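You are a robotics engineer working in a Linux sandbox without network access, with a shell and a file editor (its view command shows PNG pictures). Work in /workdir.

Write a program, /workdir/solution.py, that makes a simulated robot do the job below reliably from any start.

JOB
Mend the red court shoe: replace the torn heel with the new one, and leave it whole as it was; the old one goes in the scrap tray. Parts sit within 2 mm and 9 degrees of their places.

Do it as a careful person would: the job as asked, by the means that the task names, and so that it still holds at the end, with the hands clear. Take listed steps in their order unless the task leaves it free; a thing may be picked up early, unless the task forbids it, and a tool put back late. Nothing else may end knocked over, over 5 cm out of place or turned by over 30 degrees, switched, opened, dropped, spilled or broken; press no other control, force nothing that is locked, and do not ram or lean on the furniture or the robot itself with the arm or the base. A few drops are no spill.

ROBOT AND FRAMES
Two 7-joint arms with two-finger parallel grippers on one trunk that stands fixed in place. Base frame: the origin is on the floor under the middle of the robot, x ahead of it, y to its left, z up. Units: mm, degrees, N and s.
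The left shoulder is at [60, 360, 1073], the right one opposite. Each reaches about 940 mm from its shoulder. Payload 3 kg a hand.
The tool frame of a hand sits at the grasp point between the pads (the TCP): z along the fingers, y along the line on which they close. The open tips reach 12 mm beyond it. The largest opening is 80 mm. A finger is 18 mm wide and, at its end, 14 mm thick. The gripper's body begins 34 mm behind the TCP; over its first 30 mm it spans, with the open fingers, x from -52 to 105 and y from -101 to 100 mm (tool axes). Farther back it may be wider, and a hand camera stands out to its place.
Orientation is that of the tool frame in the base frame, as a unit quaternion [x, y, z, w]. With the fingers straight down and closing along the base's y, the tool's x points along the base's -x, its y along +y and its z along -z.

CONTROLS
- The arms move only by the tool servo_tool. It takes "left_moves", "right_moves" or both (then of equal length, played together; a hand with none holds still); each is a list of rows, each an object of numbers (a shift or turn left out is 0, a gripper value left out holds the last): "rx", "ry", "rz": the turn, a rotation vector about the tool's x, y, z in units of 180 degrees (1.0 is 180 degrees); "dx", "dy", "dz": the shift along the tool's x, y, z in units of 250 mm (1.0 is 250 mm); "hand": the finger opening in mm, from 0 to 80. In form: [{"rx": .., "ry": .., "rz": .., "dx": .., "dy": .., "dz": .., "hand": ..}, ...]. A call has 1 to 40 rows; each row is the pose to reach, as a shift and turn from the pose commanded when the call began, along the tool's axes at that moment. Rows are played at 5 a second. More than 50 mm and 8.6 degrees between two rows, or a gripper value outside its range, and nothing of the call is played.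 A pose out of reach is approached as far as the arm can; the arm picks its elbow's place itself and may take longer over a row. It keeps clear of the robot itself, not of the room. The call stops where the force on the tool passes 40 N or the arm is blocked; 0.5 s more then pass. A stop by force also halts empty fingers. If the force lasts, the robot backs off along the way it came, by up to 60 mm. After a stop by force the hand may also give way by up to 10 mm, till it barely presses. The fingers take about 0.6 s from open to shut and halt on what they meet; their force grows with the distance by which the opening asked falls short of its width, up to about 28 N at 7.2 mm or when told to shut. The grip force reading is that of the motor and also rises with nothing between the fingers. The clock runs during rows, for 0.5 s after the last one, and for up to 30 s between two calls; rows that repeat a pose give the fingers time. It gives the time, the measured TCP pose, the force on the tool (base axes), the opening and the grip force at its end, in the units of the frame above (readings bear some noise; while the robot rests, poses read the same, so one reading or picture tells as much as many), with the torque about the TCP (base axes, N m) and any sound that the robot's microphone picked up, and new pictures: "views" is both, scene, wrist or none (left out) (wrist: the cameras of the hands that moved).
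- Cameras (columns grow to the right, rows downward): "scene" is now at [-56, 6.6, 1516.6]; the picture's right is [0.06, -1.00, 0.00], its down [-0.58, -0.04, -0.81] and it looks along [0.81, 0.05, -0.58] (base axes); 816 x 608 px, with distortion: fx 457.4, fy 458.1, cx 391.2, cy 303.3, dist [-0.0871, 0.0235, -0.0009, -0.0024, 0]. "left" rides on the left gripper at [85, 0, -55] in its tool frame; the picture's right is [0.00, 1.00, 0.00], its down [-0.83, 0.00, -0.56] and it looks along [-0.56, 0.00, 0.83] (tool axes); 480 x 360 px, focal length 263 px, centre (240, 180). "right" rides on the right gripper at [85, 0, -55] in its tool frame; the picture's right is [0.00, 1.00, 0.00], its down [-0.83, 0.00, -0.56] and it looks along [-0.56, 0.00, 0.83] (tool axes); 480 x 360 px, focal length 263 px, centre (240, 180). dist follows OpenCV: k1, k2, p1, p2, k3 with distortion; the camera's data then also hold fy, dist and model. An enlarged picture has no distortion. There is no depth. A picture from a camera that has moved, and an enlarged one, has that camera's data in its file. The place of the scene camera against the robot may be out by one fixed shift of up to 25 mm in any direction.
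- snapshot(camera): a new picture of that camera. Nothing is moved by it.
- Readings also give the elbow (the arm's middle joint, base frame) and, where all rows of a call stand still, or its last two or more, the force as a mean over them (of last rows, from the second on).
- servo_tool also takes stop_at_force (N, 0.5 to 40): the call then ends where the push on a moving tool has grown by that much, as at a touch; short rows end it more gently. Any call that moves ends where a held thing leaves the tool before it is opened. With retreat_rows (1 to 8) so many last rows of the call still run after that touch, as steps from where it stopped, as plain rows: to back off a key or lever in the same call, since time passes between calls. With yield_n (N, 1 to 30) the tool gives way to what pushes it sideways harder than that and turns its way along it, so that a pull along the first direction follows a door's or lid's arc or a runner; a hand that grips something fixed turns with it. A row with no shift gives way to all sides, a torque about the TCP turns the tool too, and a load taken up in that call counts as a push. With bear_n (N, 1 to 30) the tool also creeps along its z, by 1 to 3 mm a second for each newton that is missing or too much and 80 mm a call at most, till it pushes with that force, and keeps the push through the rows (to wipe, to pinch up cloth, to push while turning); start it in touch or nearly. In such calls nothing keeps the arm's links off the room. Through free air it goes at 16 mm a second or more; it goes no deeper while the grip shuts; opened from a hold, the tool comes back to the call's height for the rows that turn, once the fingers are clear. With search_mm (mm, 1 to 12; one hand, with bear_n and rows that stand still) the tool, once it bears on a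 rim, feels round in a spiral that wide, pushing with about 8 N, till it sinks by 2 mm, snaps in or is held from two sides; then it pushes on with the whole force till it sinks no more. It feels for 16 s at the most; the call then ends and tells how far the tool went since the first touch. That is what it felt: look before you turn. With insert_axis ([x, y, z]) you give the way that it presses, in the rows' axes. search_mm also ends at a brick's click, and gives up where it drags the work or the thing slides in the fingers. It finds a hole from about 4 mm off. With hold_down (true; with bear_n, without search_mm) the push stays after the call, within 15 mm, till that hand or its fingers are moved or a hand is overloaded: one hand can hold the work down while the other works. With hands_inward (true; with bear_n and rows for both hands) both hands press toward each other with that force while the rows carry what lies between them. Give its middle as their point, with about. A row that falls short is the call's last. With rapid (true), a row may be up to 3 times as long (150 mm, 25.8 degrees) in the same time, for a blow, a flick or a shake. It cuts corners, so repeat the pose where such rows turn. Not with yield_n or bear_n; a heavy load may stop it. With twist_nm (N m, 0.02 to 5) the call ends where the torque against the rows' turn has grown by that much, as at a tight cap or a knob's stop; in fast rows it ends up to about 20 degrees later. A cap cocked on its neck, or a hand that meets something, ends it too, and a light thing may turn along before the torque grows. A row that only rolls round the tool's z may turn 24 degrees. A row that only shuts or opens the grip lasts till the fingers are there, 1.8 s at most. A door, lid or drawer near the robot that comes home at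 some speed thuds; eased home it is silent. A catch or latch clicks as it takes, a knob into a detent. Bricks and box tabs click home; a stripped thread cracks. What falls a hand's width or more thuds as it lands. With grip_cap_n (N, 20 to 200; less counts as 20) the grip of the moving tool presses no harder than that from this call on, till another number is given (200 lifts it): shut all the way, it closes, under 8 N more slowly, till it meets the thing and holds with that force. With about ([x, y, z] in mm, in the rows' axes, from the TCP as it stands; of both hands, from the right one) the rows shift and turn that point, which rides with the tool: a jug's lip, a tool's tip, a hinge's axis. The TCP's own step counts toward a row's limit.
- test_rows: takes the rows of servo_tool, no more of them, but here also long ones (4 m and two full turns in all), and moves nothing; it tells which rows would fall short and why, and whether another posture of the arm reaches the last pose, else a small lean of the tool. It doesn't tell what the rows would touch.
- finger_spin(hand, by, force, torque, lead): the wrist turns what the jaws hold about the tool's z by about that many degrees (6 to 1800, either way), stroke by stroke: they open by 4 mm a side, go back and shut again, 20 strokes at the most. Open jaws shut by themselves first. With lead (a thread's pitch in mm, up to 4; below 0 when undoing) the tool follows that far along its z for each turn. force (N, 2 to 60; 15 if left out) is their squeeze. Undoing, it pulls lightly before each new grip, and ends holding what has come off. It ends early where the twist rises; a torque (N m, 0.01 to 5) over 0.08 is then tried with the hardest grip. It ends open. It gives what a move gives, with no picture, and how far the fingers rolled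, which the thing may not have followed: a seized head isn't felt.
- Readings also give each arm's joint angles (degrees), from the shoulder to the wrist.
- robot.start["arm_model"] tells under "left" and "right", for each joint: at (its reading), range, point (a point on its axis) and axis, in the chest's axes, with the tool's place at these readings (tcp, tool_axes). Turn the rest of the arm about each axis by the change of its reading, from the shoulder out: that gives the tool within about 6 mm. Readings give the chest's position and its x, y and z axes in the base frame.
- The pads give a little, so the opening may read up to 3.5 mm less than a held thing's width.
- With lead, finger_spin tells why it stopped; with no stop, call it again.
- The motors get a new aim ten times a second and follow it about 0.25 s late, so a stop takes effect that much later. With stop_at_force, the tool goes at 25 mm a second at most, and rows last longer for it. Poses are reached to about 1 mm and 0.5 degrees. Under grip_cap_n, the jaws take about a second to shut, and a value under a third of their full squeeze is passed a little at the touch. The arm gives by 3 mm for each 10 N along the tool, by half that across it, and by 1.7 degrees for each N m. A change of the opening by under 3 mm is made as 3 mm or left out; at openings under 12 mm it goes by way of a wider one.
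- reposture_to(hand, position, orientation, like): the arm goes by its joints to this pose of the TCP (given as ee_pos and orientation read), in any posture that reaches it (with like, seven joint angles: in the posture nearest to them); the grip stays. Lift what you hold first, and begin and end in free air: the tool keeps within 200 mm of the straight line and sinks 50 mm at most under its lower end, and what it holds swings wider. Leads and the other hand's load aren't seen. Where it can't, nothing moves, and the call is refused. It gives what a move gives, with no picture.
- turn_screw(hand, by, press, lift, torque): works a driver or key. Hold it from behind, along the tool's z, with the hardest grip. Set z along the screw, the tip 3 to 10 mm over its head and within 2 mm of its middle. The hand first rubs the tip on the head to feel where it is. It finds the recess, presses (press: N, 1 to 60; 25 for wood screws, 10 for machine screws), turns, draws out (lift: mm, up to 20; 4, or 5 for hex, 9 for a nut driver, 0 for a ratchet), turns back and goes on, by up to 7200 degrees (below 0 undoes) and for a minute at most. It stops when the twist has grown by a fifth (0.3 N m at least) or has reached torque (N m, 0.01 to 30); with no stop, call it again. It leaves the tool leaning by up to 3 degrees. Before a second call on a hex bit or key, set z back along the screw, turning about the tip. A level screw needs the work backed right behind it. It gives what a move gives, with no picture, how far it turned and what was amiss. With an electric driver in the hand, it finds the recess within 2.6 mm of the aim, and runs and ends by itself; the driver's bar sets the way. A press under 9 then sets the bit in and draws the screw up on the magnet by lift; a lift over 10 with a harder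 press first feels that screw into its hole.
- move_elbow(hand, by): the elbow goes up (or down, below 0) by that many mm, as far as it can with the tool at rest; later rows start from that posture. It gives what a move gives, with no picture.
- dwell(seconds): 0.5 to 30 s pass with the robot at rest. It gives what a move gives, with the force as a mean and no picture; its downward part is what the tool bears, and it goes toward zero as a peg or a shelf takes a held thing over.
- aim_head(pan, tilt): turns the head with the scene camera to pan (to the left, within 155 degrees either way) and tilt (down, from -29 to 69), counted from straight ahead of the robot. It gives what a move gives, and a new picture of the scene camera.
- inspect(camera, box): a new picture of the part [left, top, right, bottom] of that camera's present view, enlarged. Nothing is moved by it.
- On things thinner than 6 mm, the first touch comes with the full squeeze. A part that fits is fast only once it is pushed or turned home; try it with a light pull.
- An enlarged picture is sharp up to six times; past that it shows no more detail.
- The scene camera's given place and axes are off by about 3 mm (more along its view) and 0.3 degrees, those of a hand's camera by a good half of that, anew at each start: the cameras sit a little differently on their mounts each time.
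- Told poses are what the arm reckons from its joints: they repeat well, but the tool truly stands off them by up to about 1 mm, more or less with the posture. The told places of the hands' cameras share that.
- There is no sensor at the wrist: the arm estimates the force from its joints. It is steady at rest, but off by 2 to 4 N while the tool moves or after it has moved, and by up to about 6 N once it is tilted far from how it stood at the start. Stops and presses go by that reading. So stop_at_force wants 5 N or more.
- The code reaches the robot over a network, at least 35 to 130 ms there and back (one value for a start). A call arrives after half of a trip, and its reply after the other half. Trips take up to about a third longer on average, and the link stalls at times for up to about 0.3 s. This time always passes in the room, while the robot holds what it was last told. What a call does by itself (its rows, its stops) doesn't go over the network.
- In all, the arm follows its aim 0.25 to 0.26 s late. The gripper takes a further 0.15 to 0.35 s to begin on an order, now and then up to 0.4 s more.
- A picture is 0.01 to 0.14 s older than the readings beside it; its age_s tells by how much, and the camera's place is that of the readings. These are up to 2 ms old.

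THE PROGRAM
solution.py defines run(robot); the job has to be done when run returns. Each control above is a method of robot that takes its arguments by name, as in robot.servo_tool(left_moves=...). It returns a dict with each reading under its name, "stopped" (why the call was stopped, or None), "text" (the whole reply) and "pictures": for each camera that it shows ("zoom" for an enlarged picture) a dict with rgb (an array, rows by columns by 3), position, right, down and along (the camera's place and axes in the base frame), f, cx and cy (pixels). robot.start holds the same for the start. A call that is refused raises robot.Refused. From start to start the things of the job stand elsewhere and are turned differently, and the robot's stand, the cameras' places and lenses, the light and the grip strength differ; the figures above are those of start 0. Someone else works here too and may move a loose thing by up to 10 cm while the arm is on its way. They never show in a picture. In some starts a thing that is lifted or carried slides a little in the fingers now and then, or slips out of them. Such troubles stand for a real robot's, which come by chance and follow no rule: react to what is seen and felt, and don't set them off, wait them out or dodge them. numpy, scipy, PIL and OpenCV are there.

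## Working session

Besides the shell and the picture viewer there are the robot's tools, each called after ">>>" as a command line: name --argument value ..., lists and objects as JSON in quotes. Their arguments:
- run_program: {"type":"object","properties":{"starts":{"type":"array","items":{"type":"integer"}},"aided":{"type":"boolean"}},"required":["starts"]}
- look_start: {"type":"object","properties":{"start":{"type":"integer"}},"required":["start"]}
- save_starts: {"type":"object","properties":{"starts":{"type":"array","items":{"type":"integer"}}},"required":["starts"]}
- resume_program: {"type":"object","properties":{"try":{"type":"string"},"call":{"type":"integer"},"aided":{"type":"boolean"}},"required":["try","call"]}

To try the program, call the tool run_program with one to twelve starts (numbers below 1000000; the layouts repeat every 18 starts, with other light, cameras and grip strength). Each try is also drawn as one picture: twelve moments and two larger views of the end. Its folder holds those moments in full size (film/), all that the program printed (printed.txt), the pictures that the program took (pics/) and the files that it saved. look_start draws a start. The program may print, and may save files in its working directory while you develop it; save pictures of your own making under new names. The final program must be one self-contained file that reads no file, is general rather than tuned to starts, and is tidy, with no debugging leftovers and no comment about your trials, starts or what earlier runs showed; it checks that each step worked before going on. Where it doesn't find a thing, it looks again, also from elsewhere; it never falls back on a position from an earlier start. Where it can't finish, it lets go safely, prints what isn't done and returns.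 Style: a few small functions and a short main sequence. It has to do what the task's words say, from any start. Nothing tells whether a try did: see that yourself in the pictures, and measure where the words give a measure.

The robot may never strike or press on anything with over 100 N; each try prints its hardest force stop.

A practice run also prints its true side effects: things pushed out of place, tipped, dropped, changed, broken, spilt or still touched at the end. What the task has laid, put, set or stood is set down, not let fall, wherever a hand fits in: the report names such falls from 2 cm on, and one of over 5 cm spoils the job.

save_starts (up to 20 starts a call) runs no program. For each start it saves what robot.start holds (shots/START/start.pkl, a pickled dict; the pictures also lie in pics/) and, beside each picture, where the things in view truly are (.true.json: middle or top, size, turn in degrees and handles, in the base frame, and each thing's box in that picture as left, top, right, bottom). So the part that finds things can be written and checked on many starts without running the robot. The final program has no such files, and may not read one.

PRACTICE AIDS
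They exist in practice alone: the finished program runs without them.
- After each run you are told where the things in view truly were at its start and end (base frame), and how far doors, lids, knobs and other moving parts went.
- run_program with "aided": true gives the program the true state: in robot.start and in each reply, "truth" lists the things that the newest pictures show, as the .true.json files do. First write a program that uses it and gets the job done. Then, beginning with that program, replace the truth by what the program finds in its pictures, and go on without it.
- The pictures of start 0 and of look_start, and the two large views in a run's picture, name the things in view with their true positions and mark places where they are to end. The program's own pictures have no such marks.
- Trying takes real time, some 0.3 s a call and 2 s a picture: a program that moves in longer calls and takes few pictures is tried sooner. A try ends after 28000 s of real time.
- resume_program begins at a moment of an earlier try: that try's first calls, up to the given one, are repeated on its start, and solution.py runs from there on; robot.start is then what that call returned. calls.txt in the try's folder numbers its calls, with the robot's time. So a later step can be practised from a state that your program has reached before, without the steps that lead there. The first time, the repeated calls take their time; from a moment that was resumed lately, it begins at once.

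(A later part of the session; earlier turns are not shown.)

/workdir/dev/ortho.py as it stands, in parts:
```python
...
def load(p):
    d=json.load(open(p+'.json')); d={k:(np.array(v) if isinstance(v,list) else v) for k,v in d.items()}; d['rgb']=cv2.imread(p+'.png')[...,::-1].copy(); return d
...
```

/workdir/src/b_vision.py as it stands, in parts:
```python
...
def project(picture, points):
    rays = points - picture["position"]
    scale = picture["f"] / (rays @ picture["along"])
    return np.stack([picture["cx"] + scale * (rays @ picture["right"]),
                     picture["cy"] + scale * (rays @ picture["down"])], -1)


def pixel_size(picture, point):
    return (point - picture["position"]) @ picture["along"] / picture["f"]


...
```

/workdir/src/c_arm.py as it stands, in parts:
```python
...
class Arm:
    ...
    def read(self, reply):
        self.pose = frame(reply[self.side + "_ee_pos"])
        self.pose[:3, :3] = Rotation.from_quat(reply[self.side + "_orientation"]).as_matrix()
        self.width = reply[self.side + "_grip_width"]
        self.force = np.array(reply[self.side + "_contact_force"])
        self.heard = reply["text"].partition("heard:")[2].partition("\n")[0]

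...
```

```bash
cd /workdir && cat src/c_arm.py src/d_shop.py
```

```text
# ---------------------------------------------------------------- arms

DOWN = frame(pitch=180)  # fingers straight down, the hand's camera on the -x side
FINGERTIP, CAMERA = 12.3, (85, 0, -55)
HOVER = 45


def grip_at(point, turn=0, lean=12):
    """The tool's pose with the fingertips at the point, leaning towards its camera."""
    return frame(point, turn, -lean) @ DOWN @ frame((0, 0, -FINGERTIP))


def lattice(low, high):
    return np.array(list(product(*(np.linspace(a, b, int((b - a) / 16) + 2) for a, b in zip(low, high)))))


HAND = np.concatenate([lattice((-32, -102, -100), (32, 102, -34)), lattice((-52, -30, -100), (-32, 30, -45)),
                       lattice((65, -22, -80), (105, 22, -35)), lattice((-50, -50, -200), (50, 50, -100))])
FINGERS = lattice((-9, -54, -34), (9, 54, FINGERTIP))


class Arm:
    def __init__(self, robot, side):
        self.robot, self.side = robot, side
        self.sign = 1 if side == "left" else -1
        self.shoulder = np.array([60, 360 * self.sign, 1073])
        self.rest = grip_at((450, 380 * self.sign, 1180))
        self.load = self.in_hand = None
        self.read(robot.start)
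        self.first_pose, self.first_picture = self.pose, robot.start["pictures"][side]

    def read(self, reply):
        self.pose = frame(reply[self.side + "_ee_pos"])
        self.pose[:3, :3] = Rotation.from_quat(reply[self.side + "_orientation"]).as_matrix()
        self.width = reply[self.side + "_grip_width"]
        self.force = np.array(reply[self.side + "_contact_force"])
        self.heard = reply["text"].partition("heard:")[2].partition("\n")[0]

    def wrist_turn(self, pose):
        """The hand's yaw at the middle of the wrist's range, and the pose's yaw counted from there."""
        out = pose[:3, 3] - self.shoulder
        middle = np.degrees(np.arctan2(out[1], out[0])) - 45 * self.sign
        return middle, (yaw_of(pose @ DOWN) - middle + 180) % 360 - 180

    def spare_reach(self, pose):
        x, y, z = carry(inv(pose), self.shoulder)
        return min(712 - np.hypot(np.hypot(x, y) - 88, z + 207), 158 - abs(self.wrist_turn(pose)[1]))

    def line(self, start, end, step):
        """Poses from start to end, turning the way round that the wrist can go."""
        ends = []
        for pose in start, end:
            _, pitch, roll = Rotation.from_matrix((pose @ DOWN)[:3, :3]).as_euler("ZYX", degrees=True)
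            ends.append(np.r_[pose[:3, 3], sum(self.wrist_turn(pose)), pitch, roll])
        way = np.abs(ends[1] - ends[0])
        count = int(max(norm(way[:3]) / step, way[3:].sum() / 7)) + 1
        return [frame(at[:3], *at[3:]) @ DOWN for at in np.linspace(*ends, count + 1)[1:]]

    def play(self, poses, opening=None, **options):
        """Play the poses as rows; tell whether the robot stopped on the way."""
        for first in range(0, len(poses), 24):
            rows = []
            for pose in poses[first:first + 24]:
                step = inv(self.pose) @ pose
                values = np.r_[step[:3, 3] / 250, Rotation.from_matrix(step[:3, :3]).as_rotvec() / np.pi]
                rows.append(dict(zip(("dx", "dy", "dz", "rx", "ry", "rz"), values.tolist())))
                if opening is not None:
                    rows[-1]["hand"] = opening
            reply = self.robot.servo_tool(**{self.side + "_moves": rows + rows[-1:]}, **options)
            self.read(reply)
            if self.load and self.width < 15:
                lost, self.load = self.load, None
                raise Dropped(f"the {lost.name} slipped out of the {self.side} hand")
            if reply["stopped"]:
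                return True
        return False

    def move(self, *goals, step=30, opening=None):
        """Go through free air."""
        poses = [pose for start, end in zip((self.pose,) + goals, goals) for pose in self.line(start, end, step)]
        if self.play(poses, opening):
            raise Trouble(f"the {self.side} arm met something on its way")

    def feel(self, goal, force=6, step=2):
        """Go slowly towards the goal; tell whether something was met."""
        return self.play(self.line(self.pose, goal, step), stop_at_force=force)

    def fingers(self, opening):
        self.play([self.pose] * 4, opening)

    def release(self):
        self.load = None
        self.fingers(self.width + 16)

    def held_pose(self):
        return self.pose @ self.in_hand

    def look(self, point, size):
        """An enlarged picture from the hand's camera, with the fingers marked as hiding the view."""
        camera = dict(self.first_picture, position=carry(self.pose, CAMERA))
        for axis in "right", "down", "along":
            camera[axis] = (self.pose @ inv(self.first_pose))[:3, :3] @ camera[axis]
        picture = dict(enlarge(self.robot, self.side, camera, point, size), position=camera["position"])
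        for middle in np.array([-1, 1]) * (self.width / 2 + 7.5):
            finger = np.r_[oblong(21, 17, FINGERTIP + 1, y=middle), oblong(24, 32, -34, y=middle + 7.5 * np.sign(middle))]
            paint(picture["hidden"], project(picture, carry(self.pose, finger)))
        return picture

    def look_past_load(self, point, size):
        picture = self.look(point, size)
        if self.load:
            paint(picture["hidden"], project(picture, carry(self.held_pose(), 1.1 * corners_of(self.load))))
        return picture

    def check_grip(self):
        """Measure how the held part sits in the fingers now."""
        pose = self.held_pose()
        picture = self.look(carry(pose, corners_of(self.load)).mean(0), 0.9 * self.load.size)
        found, share = refine(self.load, pose, [picture], (0.3, 1.5, 3, 1, 2, 5), 5, self.pose)
        self.in_hand = inv(self.pose) @ found


# ---------------------------------------------------------------- the workplace

# What the hands keep clear of, as boxes in the seat's frame: the heel, the shoe, the bench, the leaflet behind.
OBSTACLES = [(frame(), (-16, -16, -50), (16, 16, 9)),
             (frame(), (-42, -37, -200), (60, 37, -40)),
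             (frame((126, 0, 9), pitch=-30), (-110, -42, -140), (0, 42, 0)),
             (frame(), (120, -43, -200), (175, 43, 11)),
             (frame(), (175, -30, -200), (211, 30, 11)),
             (frame(), (-999, -999, -999), (999, 999, -SEAT_HEIGHT)),
             (frame((0, -62, -SEAT_HEIGHT), roll=24), (-160, -500, -200), (340, 0, 295))]
ENOUGH_ROOM = 12
ON_BENCH = (15, 15, 0.01, 0.01, 0.01, 10)
ALL_ROUND = np.arange(0, 360, 15)


class Workplace:
    def __init__(self, robot):
        self.robot = robot
        self.left, self.right = Arm(robot, "left"), Arm(robot, "right")
        self.seat = None
        self.scene_error = np.zeros(3)
        self.places = {}

    def clearance(self, points):
        boxes = [(self.seat @ pose, low, high) for pose, low, high in OBSTACLES]
        if BLOCK.name in self.places:
            boxes.append((self.places[BLOCK.name], (-16, -16, -30), (16, 16, HEAD_HEIGHT)))
        least = np.inf
        for pose, low, high in boxes:
            local = carry(inv(pose), points)
            out = np.maximum(low - local, local - high)
            least = min(least, (norm(np.maximum(out, 0), axis=1) + np.minimum(out.max(1), 0)).min())
        return least

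    def room(self, arm, pose):
        """The margin that an arm has at a pose, against obstacles and the end of its reach."""
        spare = min(arm.spare_reach(pose), arm.spare_reach(lifted(pose, 70))) + ENOUGH_ROOM
        return spare if spare < 0 else min(spare, self.clearance(carry(pose, HAND)))

    def travel(self, arm, goal, opening=None):
        """Go to the goal over the lowest level that is clear."""
        points = np.r_[HAND, FINGERS, carry(arm.in_hand, corners_of(arm.load)) if arm.load else FINGERS]
        lowest = min(arm.pose[2, 3], goal[2, 3])
        for level in np.arange(lowest, max(lowest + 1, self.seat[2, 3] + 100), 10):
            start, end = (lifted(pose, max(0, level - pose[2, 3])) for pose in (arm.pose, goal))
            way = [start] + arm.line(start, end, 20)
            clearances = [self.clearance(carry(pose, points)) for pose in way]
            if min(clearances) >= min(ENOUGH_ROOM, max(4, min(clearances[0], clearances[-1]))):
                break
        arm.move(start, end, goal, opening=opening)

    def withdraw(self, *arms):
        for arm in arms:
            if not near(arm.pose, arm.rest, 10, 10):
                self.travel(arm, arm.rest)

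    def overview(self, point, size):
        """Turn the head to the point and enlarge what lies around it."""
        x, y, z = point - self.robot.start["pictures"]["scene"]["position"]
        reply = self.robot.aim_head(pan=np.degrees(np.arctan2(y, x)), tilt=np.degrees(np.arctan2(-z, np.hypot(x, y))))
        picture = enlarge(self.robot, "scene", reply["pictures"]["scene"], point, size)
        picture["position"] -= self.scene_error
        return picture

    def find_stand(self):
        for arm in self.left, self.right:
            arm.move(arm.rest)
        for across in 0, 300, -300:
            picture = self.overview(np.array([700, across, BENCH + 50]), 300)
            guesses = [frame((x, across + y, BENCH + SEAT_HEIGHT), yaw)
                       for x, y, yaw in product((600, 800), (-200, 0, 200), range(0, 360, 10))]
            seat, score = search(STAND, picture, guesses, 100)
            if score > 0.45:
                return refine(STAND, seat, [picture], ON_BENCH, 10)[0]
        raise Trouble("the shoe's stand is not to be seen")

    def survey(self, *shapes):
        """Find things that stand on the bench, in front of the leaflet, with the head's camera."""
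        self.withdraw(self.left, self.right)
        for along, size in (100, 280), (-100, 200), (340, 200):
            missing = [shape for shape in shapes if shape.name not in self.places]
            picture = missing and self.overview(carry(self.seat, (along, 70, -SEAT_HEIGHT)), size)
            for shape in missing:
                level = -corners_of(shape)[:, 2].min() - SEAT_HEIGHT
                guesses = [self.seat @ frame((x, 85, level), yaw) for x, yaw in product((-120, 120, 360), ALL_ROUND)]
                pose, share = refine(shape, search(shape, picture, guesses, 120)[0], [picture], ON_BENCH, 6)
                if share > 0.6:
                    self.places[shape.name] = pose

    def place_of(self, shape):
        if shape.name not in self.places:
            self.survey(shape)
        if shape.name not in self.places:
            raise Trouble(f"the {shape.name} is not to be seen")
        return self.places[shape.name]

    def locate(self, arm, shape, pose, hover, radius, turns=(0,), slack=(9, 9, 3, 0.2, 0.2, 10)):
        """Measure a thing's pose from two sides, ending at the hover pose over it.

        The hand keeps one orientation, so its camera errs in the same way for the thing and for a held part.
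        """
        asides = [lifted(hover, 20) @ frame((0, side, 0)) for side in (50, -50)]
        self.travel(arm, max(asides, key=lambda aside: min(arm.spare_reach(aside) + ENOUGH_ROOM,
                                                           self.clearance(carry(aside, HAND)))))
        pictures = [arm.look_past_load(pose[:3, 3], shape.size + radius)]
        found, score = search(shape, pictures[0], [pose @ frame(yaw=turn) for turn in turns], radius)
        if score > 0.3:
            self.travel(arm, frame(found[:3, 3] - pose[:3, 3]) @ hover)
            pictures.append(arm.look_past_load(found[:3, 3], shape.size + 4))
            found, share = refine(shape, found, pictures, slack, shape.grain + slack[2])
            if share > 0.5:
                return found
        self.places.pop(shape.name, None)
        raise Astray(f"the {shape.name} is not where it was")
```

```bash
cd /workdir && cat src/e_job.py dev/wrap.py
```

```text
# ---------------------------------------------------------------- handling

TIP_GRIP = grip_at((4, 0, 2.5))
HEEL_GRIPS = [grip_at((0, 0, -12), turn, 22) for turn in ALL_ROUND]
SOLE_PRESS = frame((100, -4, 4), 180, roll=40) @ grip_at((0, 0, 0), lean=10)
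NUDGES = [(0, 0), (1.5, 0), (-1.5, 0), (0, 1.3), (0, -1.3), (3, 0), (-3, 0)]


def take(arm, shape, pose, grasp, opening):
    """Come down around a part and close the fingers on it."""
    arm.move(lifted(grasp, 20), opening=opening)
    if not arm.feel(grasp):
        arm.fingers(0)
        if 20 < arm.width < 42:
            across = carry(inv(arm.pose), pose[:3, 3])[1]
            arm.load, arm.in_hand = shape, frame((0, -across, 0)) @ inv(arm.pose) @ pose
            return
        arm.fingers(opening)
    arm.move(lifted(grasp, HOVER))
    raise Astray(f"the fingers did not get hold of the {shape.name}")


def feel_for_tip(arm, pose):
    """Touch the tip's head with shut fingers; give the grasp that just clears what lies under it."""
    top = lifted(pose @ TIP_GRIP, HEAD_HEIGHT - 0.6)
    arm.move(lifted(top, 10), lifted(top, 10), lifted(top, 10), opening=0)
    touched = arm.feel(lifted(top, -8), 5, 1)
    grasp = lifted(top, arm.pose[2, 3] - top[2, 3] - HEAD_HEIGHT + 1)
    arm.move(lifted(grasp, 20))
    if not touched:
        raise Astray("the fingers did not meet the heel tip")
    return grasp


def set_down(arm, goal):
    """Lower the held part till it stands at the goal, and let it go."""
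    aim = goal @ inv(arm.in_hand)
    arm.move(lifted(aim, 30))
    if not arm.feel(lifted(aim, -12)) or arm.pose[2, 3] > aim[2, 3] + 10:
        arm.move(lifted(aim, HOVER))
        raise Astray(f"the {arm.load.name} did not come to stand")
    let_go(arm)


def let_go(arm):
    arm.release()
    arm.move(lifted(arm.pose, HOVER))


def insert(arm, goal, depth, rest):
    """Lower the held part onto or into its counterpart, till at most the rest of the depth is left."""
    for nudge in NUDGES:
        arm.check_grip()
        shift = frame(yaw=yaw_of(arm.pose))[:3, :2] @ nudge
        aim = frame(shift) @ goal @ inv(arm.in_hand)
        arm.move(lifted(aim, depth + 10))
        arm.move(lifted(aim, depth + 5))
        if arm.feel(lifted(aim, -8), 5, 1.5) and abs(arm.pose[2, 3] - aim[2, 3]) < rest:
            return aim
        arm.move(lifted(aim, depth + 25), step=5)
    raise Astray(f"the {arm.load.name} does not go into its place")


def plan_heel_move(work, heel):
    """The arm, grip and goal of the next move on the easiest way from the heel's pose to the seat.

    Where no single grip has room at both ends, the way leads over spots on the bench.
    """
    spots = [work.seat @ frame((x, 120, HEEL_HEIGHT - SEAT_HEIGHT)) for x in range(-20, 300, 30)]
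    spots = [heel, work.seat] + [spot for spot, in zip(spots) if all(
        apart(spot, work.places[shape.name])[0] > shape.size + 50 for shape in (BLOCK, TRAY) if shape.name in work.places)]
    arms, steps = (work.left, work.right), np.arange(len(ALL_ROUND))
    rooms = np.array([[[work.room(arm, spot @ grip) for grip in HEEL_GRIPS] for spot in spots] for arm in arms])
    tight = np.exp((ENOUGH_ROOM - rooms) / 5)[:, :, np.add.outer(steps, steps) % len(steps)].swapaxes(1, 2)
    askew = 0.8 * np.abs(np.sin(np.radians(2 * ALL_ROUND)))
    to_go = np.full((len(spots), len(steps)), np.inf)  # by spot and by the heel's turn on it
    to_go[1, 0] = 0
    for _ in range(3):
        ends = tight + to_go
        ways = tight + (1 + askew + ends.min((2, 3)))[..., None, None]
        to_go = np.minimum(to_go, ways.min((0, 1)))
    arm, grip = np.unravel_index(ways[..., 0, 0].argmin(), ways.shape[:2])
    spot, turn = np.unravel_index(ends[arm, grip].argmin(), to_go.shape)
    if min(rooms[arm, 0, grip], rooms[arm, spot, (grip + turn) % len(steps)]) < 2:
        raise Trouble("there is no room for a hand at the new heel")
    return arms[arm], HEEL_GRIPS[grip], spots[spot] @ frame(yaw=ALL_ROUND[turn])


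# ---------------------------------------------------------------- the job

def find_shoe(work):
    rough = work.seat = work.find_stand()
    work.survey(BLOCK, TRAY, HEEL)
    work.seat = work.locate(work.right, HEAD, rough, lifted(rough @ TIP_GRIP, HOVER + 10), 45, slack=(9, 9, 5, 0.2, 0.2, 1))
    work.scene_error = rough[:3, 3] - work.seat[:3, 3]
    work.places = {name: frame(-work.scene_error) @ pose for name, pose in work.places.items()}


def pull_tip(work):
    left, right = work.left, work.right
    grasp = feel_for_tip(right, work.seat)
    press = work.seat @ SOLE_PRESS
    work.travel(left, lifted(press, 50), opening=0)
    left.move(lifted(press, 15))
    if not left.feel(lifted(press, -15)):
        raise Trouble("the left hand did not meet the sole")
    left.move(lifted(left.pose, -12), step=2)
    take(right, TIP, work.seat, grasp, 44)
    right.move(lifted(right.pose, 30), step=2)
    right.move(lifted(grasp, HOVER))
    left.move(lifted(press, 50), step=10)
    work.withdraw(left)
    right.check_grip()


def park_tip(work):
    right = work.right
    block = work.place_of(BLOCK)
    turn = frame(yaw=max(ALL_ROUND, key=lambda yaw: work.room(right, frame(block[:3, 3], yaw) @ TIP_GRIP)))
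    hover = lifted(frame(block[:3, 3]) @ turn @ TIP_GRIP, HOVER)
    block = work.places[BLOCK.name] = work.locate(right, BLOCK, block, hover, 30, (0, 15, 30, 45, 60, 75))
    goal = frame(block[:3, 3]) @ turn
    insert(right, goal, PIN_LENGTH, 4)
    work.places[TIP.name] = goal
    let_go(right)


def scrap_torn_heel(work):
    right = work.right
    tray = work.place_of(TRAY)
    grasp = work.seat @ HEEL_GRIPS[0]
    if not right.load:
        work.travel(right, lifted(grasp, HOVER), opening=56)
        take(right, TORN, work.seat, grasp, 56)
        right.move(lifted(grasp, HEEL_HEIGHT + 20), step=6)
    floor = frame((0, 0, 4 + HEEL_HEIGHT - TRAY_HEIGHT))
    turn = frame(yaw=max(ALL_ROUND, key=lambda yaw: work.room(right, frame(tray[:3, 3], yaw) @ floor @ HEEL_GRIPS[0])))
    hover = lifted(frame(tray[:3, 3]) @ turn @ floor @ HEEL_GRIPS[0], HOVER + 20)
    tray = work.places[TRAY.name] = work.locate(right, TRAY, tray, hover, 30, (-10, 0, 10))
    set_down(right, frame(tray[:3, 3]) @ turn @ floor)


def fit_new_heel(work):
    heel = work.place_of(HEEL)
    for _ in range(8):
        arm, grip, goal = plan_heel_move(work, heel)
        work.withdraw(work.left if arm is work.right else work.right)
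        planned, heel = heel, work.locate(arm, HEEL, heel, lifted(heel @ grip, HOVER), 30, ALL_ROUND)
        if not near(planned, heel, 5, 5):
            continue
        take(arm, HEEL, heel, heel @ grip, 60)
        arm.move(lifted(arm.pose, HOVER), step=10)
        arm.check_grip()
        if near(goal, work.seat, 1, 1):
            hover = lifted(goal @ inv(arm.in_hand), HEEL_HEIGHT + 30)
            goal = work.locate(arm, POST, goal, hover, 8, slack=(3, 3, 3, 0.2, 0.2, 1))
            insert(arm, goal, HEEL_HEIGHT, 3)
            let_go(arm)
            return
        work.travel(arm, lifted(goal @ inv(arm.in_hand), HOVER))
        set_down(arm, goal)
        heel = work.places[HEEL.name] = goal


def fit_tip(work):
    right = work.right
    tip = work.places[TIP.name]
    tip = work.locate(right, HEAD, tip, lifted(tip @ TIP_GRIP, HOVER), 15)
    take(right, TIP, tip, feel_for_tip(right, tip), 44)
    right.move(lifted(right.pose, HOVER), step=5)
    seat = work.locate(right, SOCKET, work.seat, lifted(work.seat @ TIP_GRIP, HOVER), 5, slack=(3, 3, 1, 0.2, 0.2, 0.1))
    aim = insert(right, seat, PIN_LENGTH, 10.3)
    right.feel(lifted(aim, -18), 20, 1)
    let_go(right)
    work.locate(right, HEAD, seat, lifted(seat @ TIP_GRIP, HOVER), 5)


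def run(robot):
    work = Workplace(robot)
    for step in find_shoe, pull_tip, park_tip, scrap_torn_heel, fit_new_heel, fit_tip:
        for _ in range(3):
            try:
                step(work)
                break
            except Dropped:
                raise
            except Astray:
                pass
        else:
            raise Trouble("gave up")
    work.withdraw(work.left, work.right)


# ================= development wrapper (not part of the solution)
import pickle, sys, traceback
np.set_printoptions(suppress=True, precision=1, linewidth=220)
_LOG = open("log.txt", "w", buffering=1); _print = print
def print(*a, **k): _print(*a, file=_LOG)
_D = dict(n=0, truth={}, calls=0, log=[], t=0)
_ALIAS = {"heel tip": "small heel tip", "post": "torn heel"}

class _Proxy:
    def __init__(s, robot):
        s._r = robot; s.Refused = robot.Refused; s.start = dict(robot.start)
        s._note(robot.start)
        pics = dict(s.start.get("pictures") or {})
        for c in ("scene", "left", "right"):
            if c not in pics: pics[c] = robot.snapshot(camera=c)["pictures"][c]
        s.start["pictures"] = pics
    def _note(s, r):
        t = r.get("truth") or []
        if isinstance(t, dict): t = t.get("things", [])
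        for o in t:
            if "centre" in o:
                was = _D["truth"].get(o["name"])
                if was and norm(np.subtract(was["centre"], o["centre"])) > 8 and not any(a.load and _ALIAS.get(a.load.name, a.load.name) == o["name"] for a in _D.get("arms", ())):
                    print(f"   MOVED {o['name']} @{was['call']} {was['centre']} y{was['yaw']} -> @{_D['calls']} {o['centre']} y{o['yaw']} t{o['tilt']}")
                _D["truth"][o["name"]] = dict(o, call=_D["calls"])
    def __getattr__(s, name):
        f = getattr(s._r, name)
        def call(**kw):
            r = f(**kw); _D["calls"] += 1; s._note(r); _D["t"] = r.get("time", _D["t"])
            if name == "servo_tool":
                side = "left" if "left_moves" in kw else "right"; rows = kw[side + "_moves"]
                ex = [l for l in r["text"].split("\n") if not l.startswith(("left", "right", "time", "chest", "head pan", "stop"))]
                if "stop_at_force" in kw or r["stopped"] or ex or "hand" in rows[0] or VERBOSE:
                    print(f"   #{_D['calls']} t{r['time']:.0f} {side[0]} n{len(rows)}", "g%s" % kw.get("stop_at_force", ""), np.array(r[side + "_ee_pos"]), "F", np.array(r[side + "_contact_force"]),
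                          "w", r[side + "_grip_width"], (r["stopped"] or "")[:70], ex or "")
            for arm in _D.get("arms", ()):
                o = arm.load and _D["truth"].get(_ALIAS.get(arm.load.name, arm.load.name))
                if o and o["call"] == _D["calls"]:
                    H = arm.pose.copy()
                    if arm.side + "_ee_pos" in r: H = frame(r[arm.side + "_ee_pos"]); H[:3, :3] = Rotation.from_quat(r[arm.side + "_orientation"]).as_matrix()
                    v = np.r_[carry(inv(H), o["centre"]), o["tilt"], (o["yaw"] - yaw_of(H @ DOWN) + 180) % 360 - 180]
                    if norm(v - _D.get("held", 0)) > 1.6: print(f"   #{_D['calls']} t{_D['t']:.0f} HELD {arm.load.name} {v} hand z {H[2,3]:.0f}"); _D["held"] = v
            return r
        return call
VERBOSE = False

def _tr(shape):
    o = _D["truth"].get(_ALIAS.get(shape.name, shape.name))
    return f"truth@{o['call']} {np.array(o['centre'])} y{o['yaw']:.0f} t{o['tilt']:.0f}" if o else ""
def _show(p):
    return f"{p[:3,3]} ypr {Rotation.from_matrix(p[:3,:3]).as_euler('ZYX', degrees=True)}"
def _slim(p): return {k: v for k, v in p.items() if k != "planes"}
def _draw(shape, pose, pic):
    im = np.ascontiguousarray(pic["rgb"]).copy(); im[pic["hidden"] > 0, 2] = 160
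    pts = outline(shape, pose, pic, pic["hidden"], shape.grain / 2)[0]
    for u in project(pic, carry(pose, pts)) if len(pts) else (): cv2.circle(im, tuple(np.round(u * 16).astype(int)), 14, (0, 255, 0), -1, shift=4)
    _D["n"] += 1; cv2.putText(im, f"{_D['n']} {shape.name}", (4, 16), 0, .55, (255, 255, 0), 1)
    cv2.imwrite(f"fit{_D['n']:02d}.jpg", im[..., ::-1]); return _D["n"]
_search, _refine = search, refine
def search(shape, picture, guesses, radius):
    p, sc = _search(shape, picture, guesses, radius)
    _D["log"].append(("search", tuple(shape), _slim(picture), guesses, radius, p, sc, dict(_D["truth"])))
    print(f" search {shape.name} r{radius} score {sc:.2f}", _show(p), _tr(shape), "" if sc > .45 else f"pic {_draw(shape, p, picture)}"); return p, sc
def refine(shape, pose, pictures, slack, reach, axes=None):
    p, sh = _refine(shape, pose, pictures, slack, reach, axes)
    _D["log"].append(("refine", tuple(shape), [_slim(q) for q in pictures], pose, slack, reach, axes, p, sh, dict(_D["truth"])))
    ids = [_draw(shape, p, q) for q in pictures]
    extra = "" if axes is None else f"in tool {(inv(axes) @ pose)[:3,3]} -> {(inv(axes) @ p)[:3,3]}"
    print(f" refine {shape.name} share {sh:.2f}", _show(p), _tr(shape), ids, extra); return p, sh
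def _traced(f):
    def g(*a, **k):
        print(f"== {f.__name__} #{_D['calls']} t{_D['t']:.0f}")
        try: r = f(*a, **k)
        except Trouble as e: print("   !!", type(e).__name__, e); raise
        if f.__name__ == "plan_heel_move": print("   plan", r[0].side, "turn", round(yaw_of(r[1] @ DOWN)), "goal", _show(r[2]))
        return r
    g.__name__, g.__doc__ = f.__name__, f.__doc__
    return g
for _n in "find_shoe pull_tip park_tip scrap_torn_heel fit_new_heel fit_tip plan_heel_move insert take set_down".split():
    if _n in globals(): globals()[_n] = _traced(globals()[_n])
_init = Workplace.__init__
def _init2(self, robot): _init(self, robot); _D["arms"] = self.left, self.right
Workplace.__init__ = _init2
_run = run
def run(robot):
    P = _Proxy(robot)
    try: (globals().get("_custom") or _run)(P)
    except Dropped as e:
        _print("DROPPED", e); print("DROPPED", e); P.dwell(seconds=2); P.snapshot(camera="scene"); P.snapshot(camera="right"); P.snapshot(camera="left"); print(*_D["truth"].values(), sep="\n")
    except Exception as e: traceback.print_exc(file=_LOG); _print("EXC", repr(e))
    finally:
        pickle.dump(_D["log"], open("log.pkl", "wb"))
        print("calls", _D["calls"], "time", _D["t"])
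```

```bash
cd /workdir && ls runs && cat runs/012_start2/log.txt | cut -c1-260
```

```text
002_start0
003_start0
004_start0
005_start0
006_start0
007_start0
008_start0
009_start0
011_start1
012_start1
012_start2
012_start3
012_start4
012_start5
012_start6
012_start7
012_start8
013_start0
013_start10
013_start12
013_start13
013_start14
013_start4
013_start5
013_start7
013_start8
013_start9
== find_shoe #0 t0
 search shoe stand r100 score 0.65 [ 720.  -60. 1007.] ypr [90.  0.  0.]  
 refine shoe stand share 0.69 [ 719.   -58.1 1007. ] ypr [90.8  0.   0. ]  [1] 
 search drilled block r120 score 0.70 [626.2 -44.3 874. ] ypr [15.8  0.  -0. ] truth@1 [620. -58. 862.] y-76 t0 
 refine drilled block share 0.81 [625.6 -42.4 874. ] ypr [14.2  0.  -0. ] truth@1 [620. -58. 862.] y-76 t0 [2] 
 search scrap tray r120 score 0.43 [592.2  25.7 878. ] ypr [-89.2  -0.   -0. ] truth@6 [ 665. -190.  864.] y-91 t0 pic 3
 refine scrap tray share 0.58 [594.7  28.8 878. ] ypr [-89.6  -0.   -0. ] truth@6 [ 665. -190.  864.] y-91 t0 [4] 
 search new heel r120 score 0.81 [620.2  99.7 896. ] ypr [120.8  -0.    0. ] truth@6 [614.  83. 873.] y123 t0 
 refine new heel share 1.00 [618.5  98.8 896. ] ypr [123.8  -0.    0. ] truth@6 [614.  83. 873.] y123 t0 [5] 
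 search scrap tray r120 score 0.50 [592.2  10.7 878. ] ypr [90.8  0.   0. ] truth@8 [ 665. -190.  864.] y-91 t0 
 refine scrap tray share 0.48 [594.8   9.8 878. ] ypr [90.3  0.   0. ] truth@8 [ 665. -190.  864.] y-91 t0 [6] 
 search scrap tray r120 score 0.48 [592.2  30.7 878. ] ypr [90.8  0.   0. ] truth@10 [ 665. -190.  864.] y-91 t0 
 refine scrap tray share 0.71 [595.6  29.2 878. ] ypr [90.3  0.   0. ] truth@10 [ 665. -190.  864.] y-91 t0 [7] 
 search heel tip r45 score 0.82 [ 714.5  -74.6 1007. ] ypr [90.8  0.   0. ] truth@12 [ 711.  -76. 1006.] y90 t0 
 refine heel tip share 0.89 [ 713.4  -75.7 1007.9] ypr [90.2 -0.  -0.1] truth@14 [ 711.  -76. 1006.] y90 t0 [8, 9] 
== pull_tip #14 t23
   #15 t24 r n5 g [ 713.9  -73.5 1040.1] F [ 2.  -0.5  0.4] w 0.0  
   #16 t28 r n19 g5 [ 713.9  -74.5 1029.8] F [ 1.  -1.7  1.1] w 0.0 stopped in row 15 (right hand): the force on the tool changed by as mu 
   #18 t35 l n24 g [ 709.6   26.9 1070.5] F [-1.2 -1.  -0.2] w 0.0  
   #20 t39 l n16 g6 [ 708.8   25.8 1025.2] F [-1.3  0.1  1.3] w 0.0 stopped in row 9 (left hand): the force on the tool changed by as much 
== take #21 t41
   #22 t42 r n2 g [ 713.6  -74.3 1043.3] F [ 2.4 -0.5  1.1] w 44.4  
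   #23 t45 r n12 g6 [ 713.   -74.1 1022.4] F [ 2.4 -0.5  1.6] w 44.4  
   #24 t47 r n5 g [ 712.8  -74.1 1022.3] F [-0.7 -1.9  1. ] w 24.8  
   #25 t51 r n17 g [ 713.4  -73.9 1052.1] F [ 1.2 -1.3 -0.1] w 24.8  ['heard: pop']
   #25 t51 HELD heel tip [ 5.4  0.5 15.3  1.  -1.5] hand z 1052
 refine heel tip share 0.98 [ 715.2  -76.9 1053.3] ypr [88.6  0.4  0.4] truth@29 [ 713.  -77. 1051.] y89 t1 [10] in tool [ 4.5  0.  13.7] -> [ 4.5 -2.2 13.8]
== park_tip #29 t59
 search drilled block r30 score 0.79 [620.1 -59.9 874.9] ypr [14.2  0.  -0. ] truth@31 [620. -58. 862.] y-76 t0 
 refine drilled block share 0.98 [620.3 -59.7 874.3] ypr [13.9  0.1 -0.1] truth@33 [620. -58. 862.] y-76 t0 [11, 12] 
== insert #33 t65
 refine heel tip share 0.79 [620.2 -61.9 919.6] ypr [-1.9  0.6  0.9] truth@34 [620. -60. 918.] y-1 t1 [13] in tool [ 4.5 -2.2 13.8] -> [ 4.5 -2.4 13.8]
   #37 t71 r n18 g5 [622.  -56.9 888.8] F [ 3.7  0.5 -0.1] w 24.8 stopped in row 13 (right hand): the force on the tool changed by as mu 
   #38 t73 r n5 g [622.  -56.9 888.8] F [ 3.5  0.5 -0.3] w 40.8  
== scrap_torn_heel #39 t74
   #40 t79 r n21 g [ 713.5  -80.8 1052.3] F [ 2.6 -0.7  0.1] w 55.6  
== take #40 t79
   #41 t80 r n2 g [ 713.5  -80.5 1027.1] F [ 3.3 -0.7  2.2] w 55.6  
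   #42 t82 r n11 g6 [ 713.   -79.5 1007.3] F [ 3.3 -0.6  2.3] w 55.6  
   #43 t84 r n5 g [ 713.   -79.5 1007.4] F [ 3.2 -0.6  2.4] w 28.8  
   #44 t87 HELD torn heel [ 4.9  0.5 22.5  1.   0.8] hand z 1074
 search scrap tray r30 score 0.14 [590.   -8.4 878.9] ypr [90.3  0.   0. ] truth@46 [ 665. -190.  864.] y-91 t0 pic 14
   !! Astray the scrap tray is not where it was
== scrap_torn_heel #46 t91
   #47 t96 HELD torn heel [ 5.6  0.1 23.1 10.   0.4] hand z 1192
 search scrap tray r120 score 0.47 [ 669.  -200.9  878.8] ypr [-179.8    0.1   -0. ] truth@49 [ 665. -190.  864.] y-91 t0 
 refine scrap tray share 0.71 [ 668.3 -195.6  878.8] ypr [179.4   0.1  -0. ] truth@49 [ 665. -190.  864.] y-91 t0 [15] 
   #50 t101 HELD torn heel [ 5.3 -0.  23.   1.  -0.2] hand z 985
 search scrap tray r30 score 0.69 [ 663.3 -190.6  878.8] ypr [179.4   0.1  -0. ] truth@51 [ 665. -190.  864.] y-91 t0 
   #53 t103 HELD torn heel [ 5.  -0.4 21.9  1.   0.9] hand z 965
 refine scrap tray share 0.72 [ 667.8 -188.8  876.3] ypr [179.2   0.1   0.1] truth@53 [ 665. -190.  864.] y-91 t0 [16, 17] 
== set_down #53 t103
   #54 t104 HELD torn heel [ 5.3  0.8 22.9  1.   0.3] hand z 928
   #55 t108 r n23 g6 [ 666.  -192.3  900.4] F [ 3.6 -1.9  0.8] w 28.8 stopped in row 17 (right hand): the force on the tool changed by as mu 
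   #56 t110 r n5 g [ 666.1 -192.3  900.4] F [ 3.8 -1.6  0.5] w 44.8  
== fit_new_heel #57 t111
== plan_heel_move #57 t111
   plan left turn -135 goal [ 713.4  -75.7 1007.9] ypr [90.2 -0.  -0.1]
 search new heel r30 score 0.81 [612.9  81.2 896.9] ypr [123.8  -0.    0. ] truth@60 [614.  83. 873.] y123 t0 
 refine new heel share 1.00 [616.7  81.6 894.2] ypr [123.3  -0.2   0.3] truth@62 [614.  83. 873.] y123 t0 [18, 19] 
== take #62 t121
   #63 t123 l n2 g [611.9  82.9 913.9] F [ 0.6  1.5 -1.5] w 60.0  
   #64 t126 l n12 g6 [612.2  82.7 893.8] F [-1.4  0.6  0.1] w 60.0  
   #65 t128 l n5 g [612.2  82.7 893.9] F [-1.3  0.6  0.1] w 36.8  
   #66 t129 HELD new heel [  6.1  -1.4  19.2   0.  134.8] hand z 938
 refine new heel share 0.94 [615.4  79.4 938.8] ypr [123.9  -0.2   0.5] truth@67 [613.  81. 918.] y123 t0 [20] in tool [-4.4 -0.   1.4] -> [-4.1 -2.4  0.9]
   #69 t133 HELD new heel [  6.9  -1.8  19.8   1.  135.6] hand z 1104
 search post r8 score 0.38 [ 712.6  -78.9 1007.9] ypr [90.2 -0.  -0.1] truth@69 [ 668. -189.  877.] y61 t0 pic 21
 refine post share 0.66 [ 714.1  -79.1 1006.3] ypr [91.2  0.1  0.5] truth@71 [ 668. -189.  877.] y61 t0 [22, 23] 
== insert #71 t134
 refine new heel share 0.82 [ 712.1  -79.2 1084.1] ypr [89.6 -0.  -0.6] truth@72 [ 711.  -76. 1063.] y90 t1 [24] in tool [-4.1 -2.4  0.9] -> [-3.9 -2.5  1. ]
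   #75 t142 l n25 g5 [ 713.3  -74.3 1021.7] F [-0.9  0.3  0.5] w 36.8  
   #76 t146 l n17 g5 [ 712.8  -74.6 1005.3] F [ 0.1  0.1 -0.6] w 36.8 stopped in row 16 (left hand): the force on the tool changed by as muc 
   #77 t148 l n5 g [ 712.8  -74.6 1005.3] F [-0.2  0.2 -1.2] w 52.8  
== fit_tip #78 t149
 search heel tip r15 score 0.71 [620.3 -59.7 874.3] ypr [0. 0. 0.] truth@80 [620. -57. 872.] y1 t0 
 refine heel tip share 0.96 [622.7 -57.3 871.2] ypr [ 0.2 -0.  -0.2] truth@82 [620. -57. 872.] y1 t0 [25, 26] 
   #83 t155 r n7 g [ 603.5 -137.4  978.2] F [ 3.7 -0.6  0. ] w 0.0  
   #84 t158 r n25 g5 [ 604.  -134.7  975.9] F [ 2.2 -1.4  0.5] w 0.0  
   #85 t158 r n25 g5 [ 604.  -134.6  975.9] F [ 2.3 -1.3  0.5] w 0.0  
   #86 t159 r n25 g5 [ 604.  -134.7  975.9] F [ 2.2 -1.3  0.5] w 0.0  
Traceback (most recent call last):
  File "solution.py", line 789, in run
    try: (globals().get("_custom") or _run)(P)
         ~~~~~~~~~~~~~~~~~~~~~~~~~~~~~~~~~~^^^
  File "solution.py", line 692, in run
    step(work)
    ~~~~^^^^^^
  File "solution.py", line 775, in g
    try: r = f(*a, **k)
             ~^^^^^^^^^
  File "solution.py", line 678, in fit_tip
    take(right, TIP, tip, feel_for_tip(right, tip), 44)
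                          ~~~~~~~~~~~~^^^^^^^^^^^^
  File "solution.py", line 536, in feel_for_tip
    touched = arm.feel(lifted(top, -8), 5, 1)
  File "solution.py", line 357, in feel
    return self.play(self.line(self.pose, goal, step), stop_at_force=force)
           ~~~~~~~~~^^^^^^^^^^^^^^^^^^^^^^^^^^^^^^^^^^^^^^^^^^^^^^^^^^^^^^^
  File "solution.py", line 340, in play
    reply = self.robot.servo_tool(**{self.side + "_moves": rows + rows[-1:]}, **options)
  File "solution.py", line 731, in call
    r = f(**kw); _D["calls"] += 1; s._note(r); _D["t"] = r.get("time", _D["t"])
Refused: row 1 steps farther than a row can; nothing moved
calls 86 time 159.1
```

```bash
cd /workdir && ls shots shots/0 shots/0/pics && cat shots/0/pics/*scene*.true.json | head -150; cat dev/fits.sh dev/t_scene.py
```

```text
shots:
0
1
10
11
12
13
14
15
16
17
2
3
4
5
6
7
8
9

shots/0:
pics
start.pkl

shots/0/pics:
000_left.json
000_left.png
000_left.true.json
000_right.json
000_right.png
000_right.true.json
000_scene.json
000_scene.png
000_scene.true.json
{"time_s": 0.0, "things": [{"name": "new heel", "centre": [657.0, 96.0, 873.0], "size": [56.0, 56.0, 46.0], "yaw": -39.0, "tilt": 0, "foot_top_z": [850.0, 896.0], "box": [350, 337, 382, 368]}, {"name": "small heel tip", "centre": [761.0, -126.0, 1006.0], "size": [26.0, 26.0, 20.0], "yaw": 90.0, "tilt": 0, "foot_top_z": [996.0, 1016.0], "box": [466, 267, 479, 277]}, {"name": "torn heel", "centre": [761.0, -126.0, 984.0], "size": [56.0, 56.0, 46.0], "yaw": 90.0, "tilt": 0, "foot_top_z": [961.0, 1008.0], "box": [456, 270, 483, 300]}, {"name": "scrap tray", "top": [700.0, -228.0, 854.0], "size": [88.0, 138.0], "yaw": -93.0}, {"name": "red court shoe", "centre": [762.0, -35.0, 945.0], "size": [237.0, 84.0, 142.0], "yaw": 90.0, "tilt": 0, "foot_top_z":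 [874.0, 1016.0], "box": [371, 257, 483, 325]}, {"name": "scrap tray", "centre": [700.0, -228.0, 864.0], "size": [100.0, 150.0, 28.0], "yaw": -93.0, "tilt": 0, "foot_top_z": [850.0, 878.0], "box": [489, 320, 544, 376]}]}#!/bin/bash
# fits.sh RUN COLS W ids...
r=$(ls -d /workdir/runs/$1_*); c=$2; w=$3; shift 3
f=""; if [ $# = 0 ]; then f=$(ls $r/fit*.jpg); else for i in "$@"; do f="$f $r/fit$(printf %02d $i).jpg"; done; fi
python3 - $c $w $f <<'P'
import sys,cv2,numpy as np
c,w=int(sys.argv[1]),int(sys.argv[2]); ims=[cv2.resize(cv2.imread(f),(w,w*3//4),interpolation=cv2.INTER_AREA) for f in sys.argv[3:]]
while len(ims)%c: ims.append(np.zeros_like(ims[0]))
cv2.imwrite('/workdir/pics/m.png',np.vstack([np.hstack(ims[i:i+c]) for i in range(0,len(ims),c)]))
P
import sys,pickle,json,time
exec(open('src/a_geom.py').read()+open('src/b_vision.py').read())
np.set_printoptions(suppress=True,precision=1,linewidth=200)
def undist(p):
    K=np.array([[p['f'],0,p['cx']],[0,p['fy'],p['cy']],[0,0,1]]); K2=K.copy(); K2[1,1]=p['f']
    q=dict(p); q['rgb']=cv2.undistort(p['rgb'],K,p['dist'],None,K2); q['hidden']=np.zeros(q['rgb'].shape[:2],np.uint8); return q
for i in range(18):
    s=pickle.load(open(f'shots/{i}/start.pkl','rb')); pic=undist(s['pictures']['scene'])
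    tr={o['name']:o for f in ('scene','left','right') for o in json.load(open(f'shots/{i}/pics/000_{f}.true.json'))['things'] if 'centre' in o}
    line=f'{i:2d}'
    for shape,h,yaws,name in [(STAND,SEAT_HEIGHT,range(0,360,10),'small heel tip'),(HEEL,46,range(0,360,20),'new heel'),(BLOCK,24,range(0,90,15),'drilled block'),(TRAY,28,range(0,180,10),'scrap tray')]:
        t=time.time()
        T,sc=search(shape,pic,[frame((x,y,BENCH+h),a) for x in (600,800) for y in (-300,-100,100,300) for a in yaws],100)
        o=tr.get(name)
        line+=f' | {sc:.2f} '+(f"{T[0,3]-o['centre'][0]:4.0f} {T[1,3]-o['centre'][1]:4.0f} {(yaw_of(T)-o['yaw']+180)%360-180:4.0f}" if o else str(T[:2,3]))+f' {time.time()-t:.1f}s'
    print(line,flush=True)
```

View /workdir/start0/pics/000_scene.png

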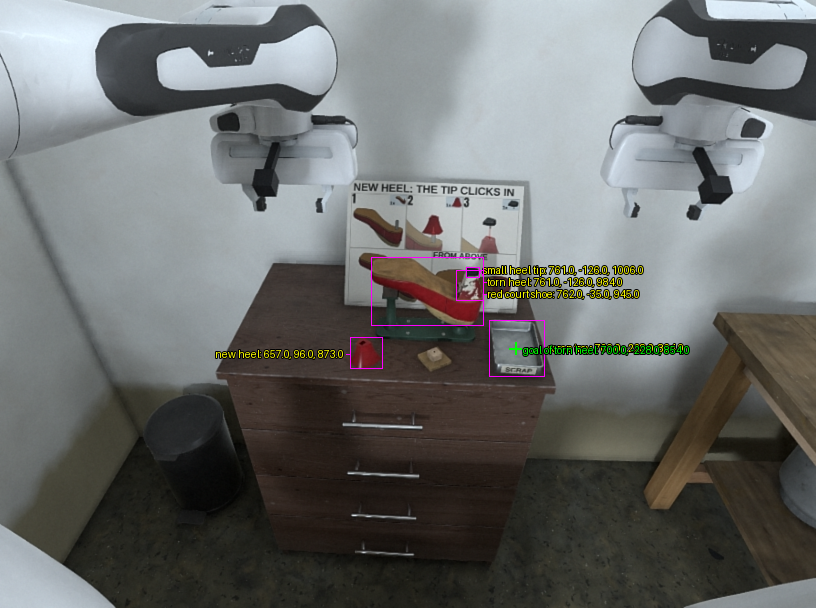

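```bash
cd /workdir && ls runs/012_start2 runs/012_start2/film && tail -12 runs/012_start2/calls.txt | cut -c1-400
```

```text
runs/012_start2:
calls.txt
film
film.png
fit01.jpg
fit02.jpg
fit03.jpg
fit04.jpg
fit05.jpg
fit06.jpg
fit07.jpg
fit08.jpg
fit09.jpg
fit10.jpg
fit11.jpg
fit12.jpg
fit13.jpg
fit14.jpg
fit15.jpg
fit16.jpg
fit17.jpg
fit18.jpg
fit19.jpg
fit20.jpg
fit21.jpg
fit22.jpg
fit23.jpg
fit24.jpg
fit25.jpg
fit26.jpg
log.pkl
log.txt
pics
printed.txt
solution.py

runs/012_start2/film:
00_0s.png
01_8s.png
02_23s.png
03_35s.png
04_47s.png
05_59s.png
06_79s.png
07_91s.png
08_103s.png
09_119s.png
10_142s.png
11_159s.png
75 142.1 s servo_tool
76 145.8 s servo_tool
77 147.7 s servo_tool
78 148.9 s servo_tool
79 152.4 s servo_tool
80 152.4 s inspect
81 153.4 s servo_tool
82 153.4 s inspect
83 154.8 s servo_tool
84 157.6 s servo_tool
85 158.3 s servo_tool
86 159.1 s servo_tool
```

View /workdir/runs/012_start2/film/11_159s.png

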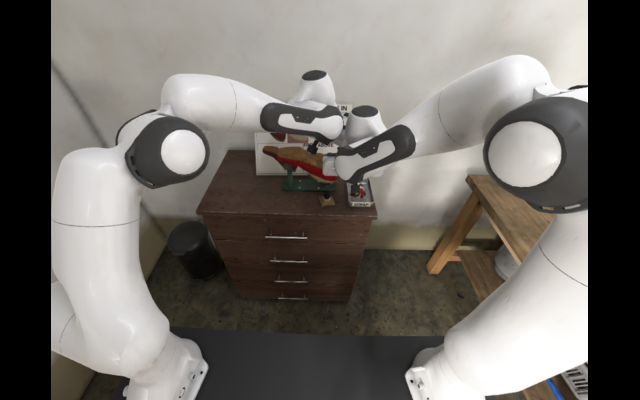

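```bash
cd /workdir && cat > dev/t_tray.py <<'E'
import sys,pickle,glob
exec(open('src/a_geom.py').read()+open('src/b_vision.py').read())
np.set_printoptions(suppress=True,precision=1,linewidth=200)
ims=[]
for d in sorted(glob.glob('runs/012_*'))+['runs/009_start0']:
    L=pickle.load(open(d+'/log.pkl','rb'))
    tr=[e[-1].get('scrap tray') for e in L if e[-1].get('scrap tray')][-1]
    for e in L:
        if e[0]=='search' and e[1][0]=='scrap tray':
            p=e[2]; u=project(p,np.array(tr['centre'],float)); r=int(110/pixel_size(p,np.array(tr['centre'])))
            im=cv2.getRectSubPix(p['rgb'],(2*r,2*r),tuple(map(float,u)))
            ims.append(cv2.resize(im,(330,330))); break
cv2.imwrite('pics/m.png',np.vstack([np.hstack(ims[i:i+3]) for i in (0,3,6)])[...,::-1])
E
python3 dev/t_tray.py; grep -h "scrap tray" runs/012_start[3-6]/log.txt | cut -c1-150 | head -30
```

```text
 search scrap tray r120 score 0.46 [602.3   4.5 878. ] ypr [90.2  0.   0. ] truth@1 [ 679. -135.  864.] y-89 t0 
 refine scrap tray share 0.50 [604.    5.2 878. ] ypr [90.1  0.   0. ] truth@1 [ 679. -135.  864.] y-89 t0 [3] 
 search scrap tray r120 score 0.52 [602.3   4.5 878. ] ypr [90.2  0.   0. ] truth@1 [ 679. -135.  864.] y-89 t0 
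 refine scrap tray share 0.50 [605.7   5.4 878. ] ypr [90.  0.  0.] truth@1 [ 679. -135.  864.] y-89 t0 [5] 
 search scrap tray r120 score 0.52 [602.3  79.5 878. ] ypr [90.2  0.   0. ] truth@1 [ 679. -135.  864.] y-89 t0 
 refine scrap tray share 0.52 [603.3  81.1 878. ] ypr [90.4  0.   0. ] truth@1 [ 679. -135.  864.] y-89 t0 [6] 
 search scrap tray r120 score 0.46 [586.2  68.6 878.5] ypr [-90.1   0.2   0. ] truth@39 [ 679. -135.  864.] y-89 t0 
 refine scrap tray share 0.52 [586.9  69.  878.5] ypr [-89.8   0.2   0. ] truth@39 [ 679. -135.  864.] y-89 t0 [13] 
 search scrap tray r120 score 0.51 [586.2  -6.4 878.5] ypr [-90.1   0.2   0. ] truth@39 [ 679. -135.  864.] y-89 t0 
 refine scrap tray share 0.53 [588.6  -6.4 878.5] ypr [-89.9   0.2   0. ] truth@39 [ 679. -135.  864.] y-89 t0 [14] 
 search scrap tray r120 score 0.53 [586.2  68.6 878.5] ypr [89.9 -0.2 -0. ] truth@39 [ 679. -135.  864.] y-89 t0 
 refine scrap tray share 0.50 [586.1  68.6 878.5] ypr [90.5 -0.2 -0. ] truth@39 [ 679. -135.  864.] y-89 t0 [15] 
   !! Trouble the scrap tray is not to be seen
<run_path>.Trouble: the scrap tray is not to be seen
 search scrap tray r120 score 0.43 [ 697.9 -316.8  878. ] ypr [90.7  0.   0. ] truth@6 [ 702. -279.  864.] y-86 t0 pic 3
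 refine scrap tray share 0.38 [ 697.6 -321.6  878. ] ypr [94.5  0.   0. ] truth@6 [ 702. -279.  864.] y-86 t0 [4] 
 search scrap tray r120 score 0.50 [ 580.  -151.8  878. ] ypr [-89.3  -0.   -0. ] truth@8 [ 702. -279.  864.] y-86 t0 
 refine scrap tray share 0.44 [ 584.7 -150.6  878. ] ypr [-89.2  -0.   -0. ] truth@8 [ 702. -279.  864.] y-86 t0 [6] 
 search scrap tray r120 score 0.49 [730.  -86.8 878. ] ypr [-104.3   -0.    -0. ] truth@10 [ 702. -279.  864.] y-86 t0 
 refine scrap tray share 0.39 [733.4 -89.  878. ] ypr [-104.7   -0.    -0. ] truth@10 [ 702. -279.  864.] y-86 t0 [7] 
 search scrap tray r120 score 0.42 [ 695.9 -309.   874.8] ypr [90.1 -0.2  0. ] truth@42 [ 702. -279.  864.] y-86 t0 pic 14
 refine scrap tray share 0.38 [ 697.6 -315.1  874.8] ypr [94.5 -0.2  0. ] truth@42 [ 702. -279.  864.] y-86 t0 [15] 
 search scrap tray r120 score 0.53 [580.5 -49.  875.5] ypr [90.1 -0.2  0. ] truth@44 [ 702. -279.  864.] y-86 t0 
 refine scrap tray share 0.56 [582.4 -45.7 875.6] ypr [90.9 -0.2  0. ] truth@44 [ 702. -279.  864.] y-86 t0 [16] 
 search scrap tray r120 score 0.48 [730.5 -79.  875.5] ypr [75.1 -0.2  0.1] truth@46 [ 702. -279.  864.] y-86 t0 
 refine scrap tray share 0.42 [731.9 -82.2 875.5] ypr [74.7 -0.2  0.1] truth@46 [ 702. -279.  864.] y-86 t0 [17] 
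   !! Trouble the scrap tray is not to be seen
<run_path>.Trouble: the scrap tray is not to be seen
 search scrap tray r120 score 0.41 [ 606.2 -140.5  878. ] ypr [-89.8  -0.   -0. ] truth@6 [ 643. -291.  864.] y-95 t0 pic 3
 refine scrap tray share 0.51 [ 606.9 -141.9  878. ] ypr [-90.  -0.  -0.] truth@6 [ 643. -291.  864.] y-95 t0 [4] 
```

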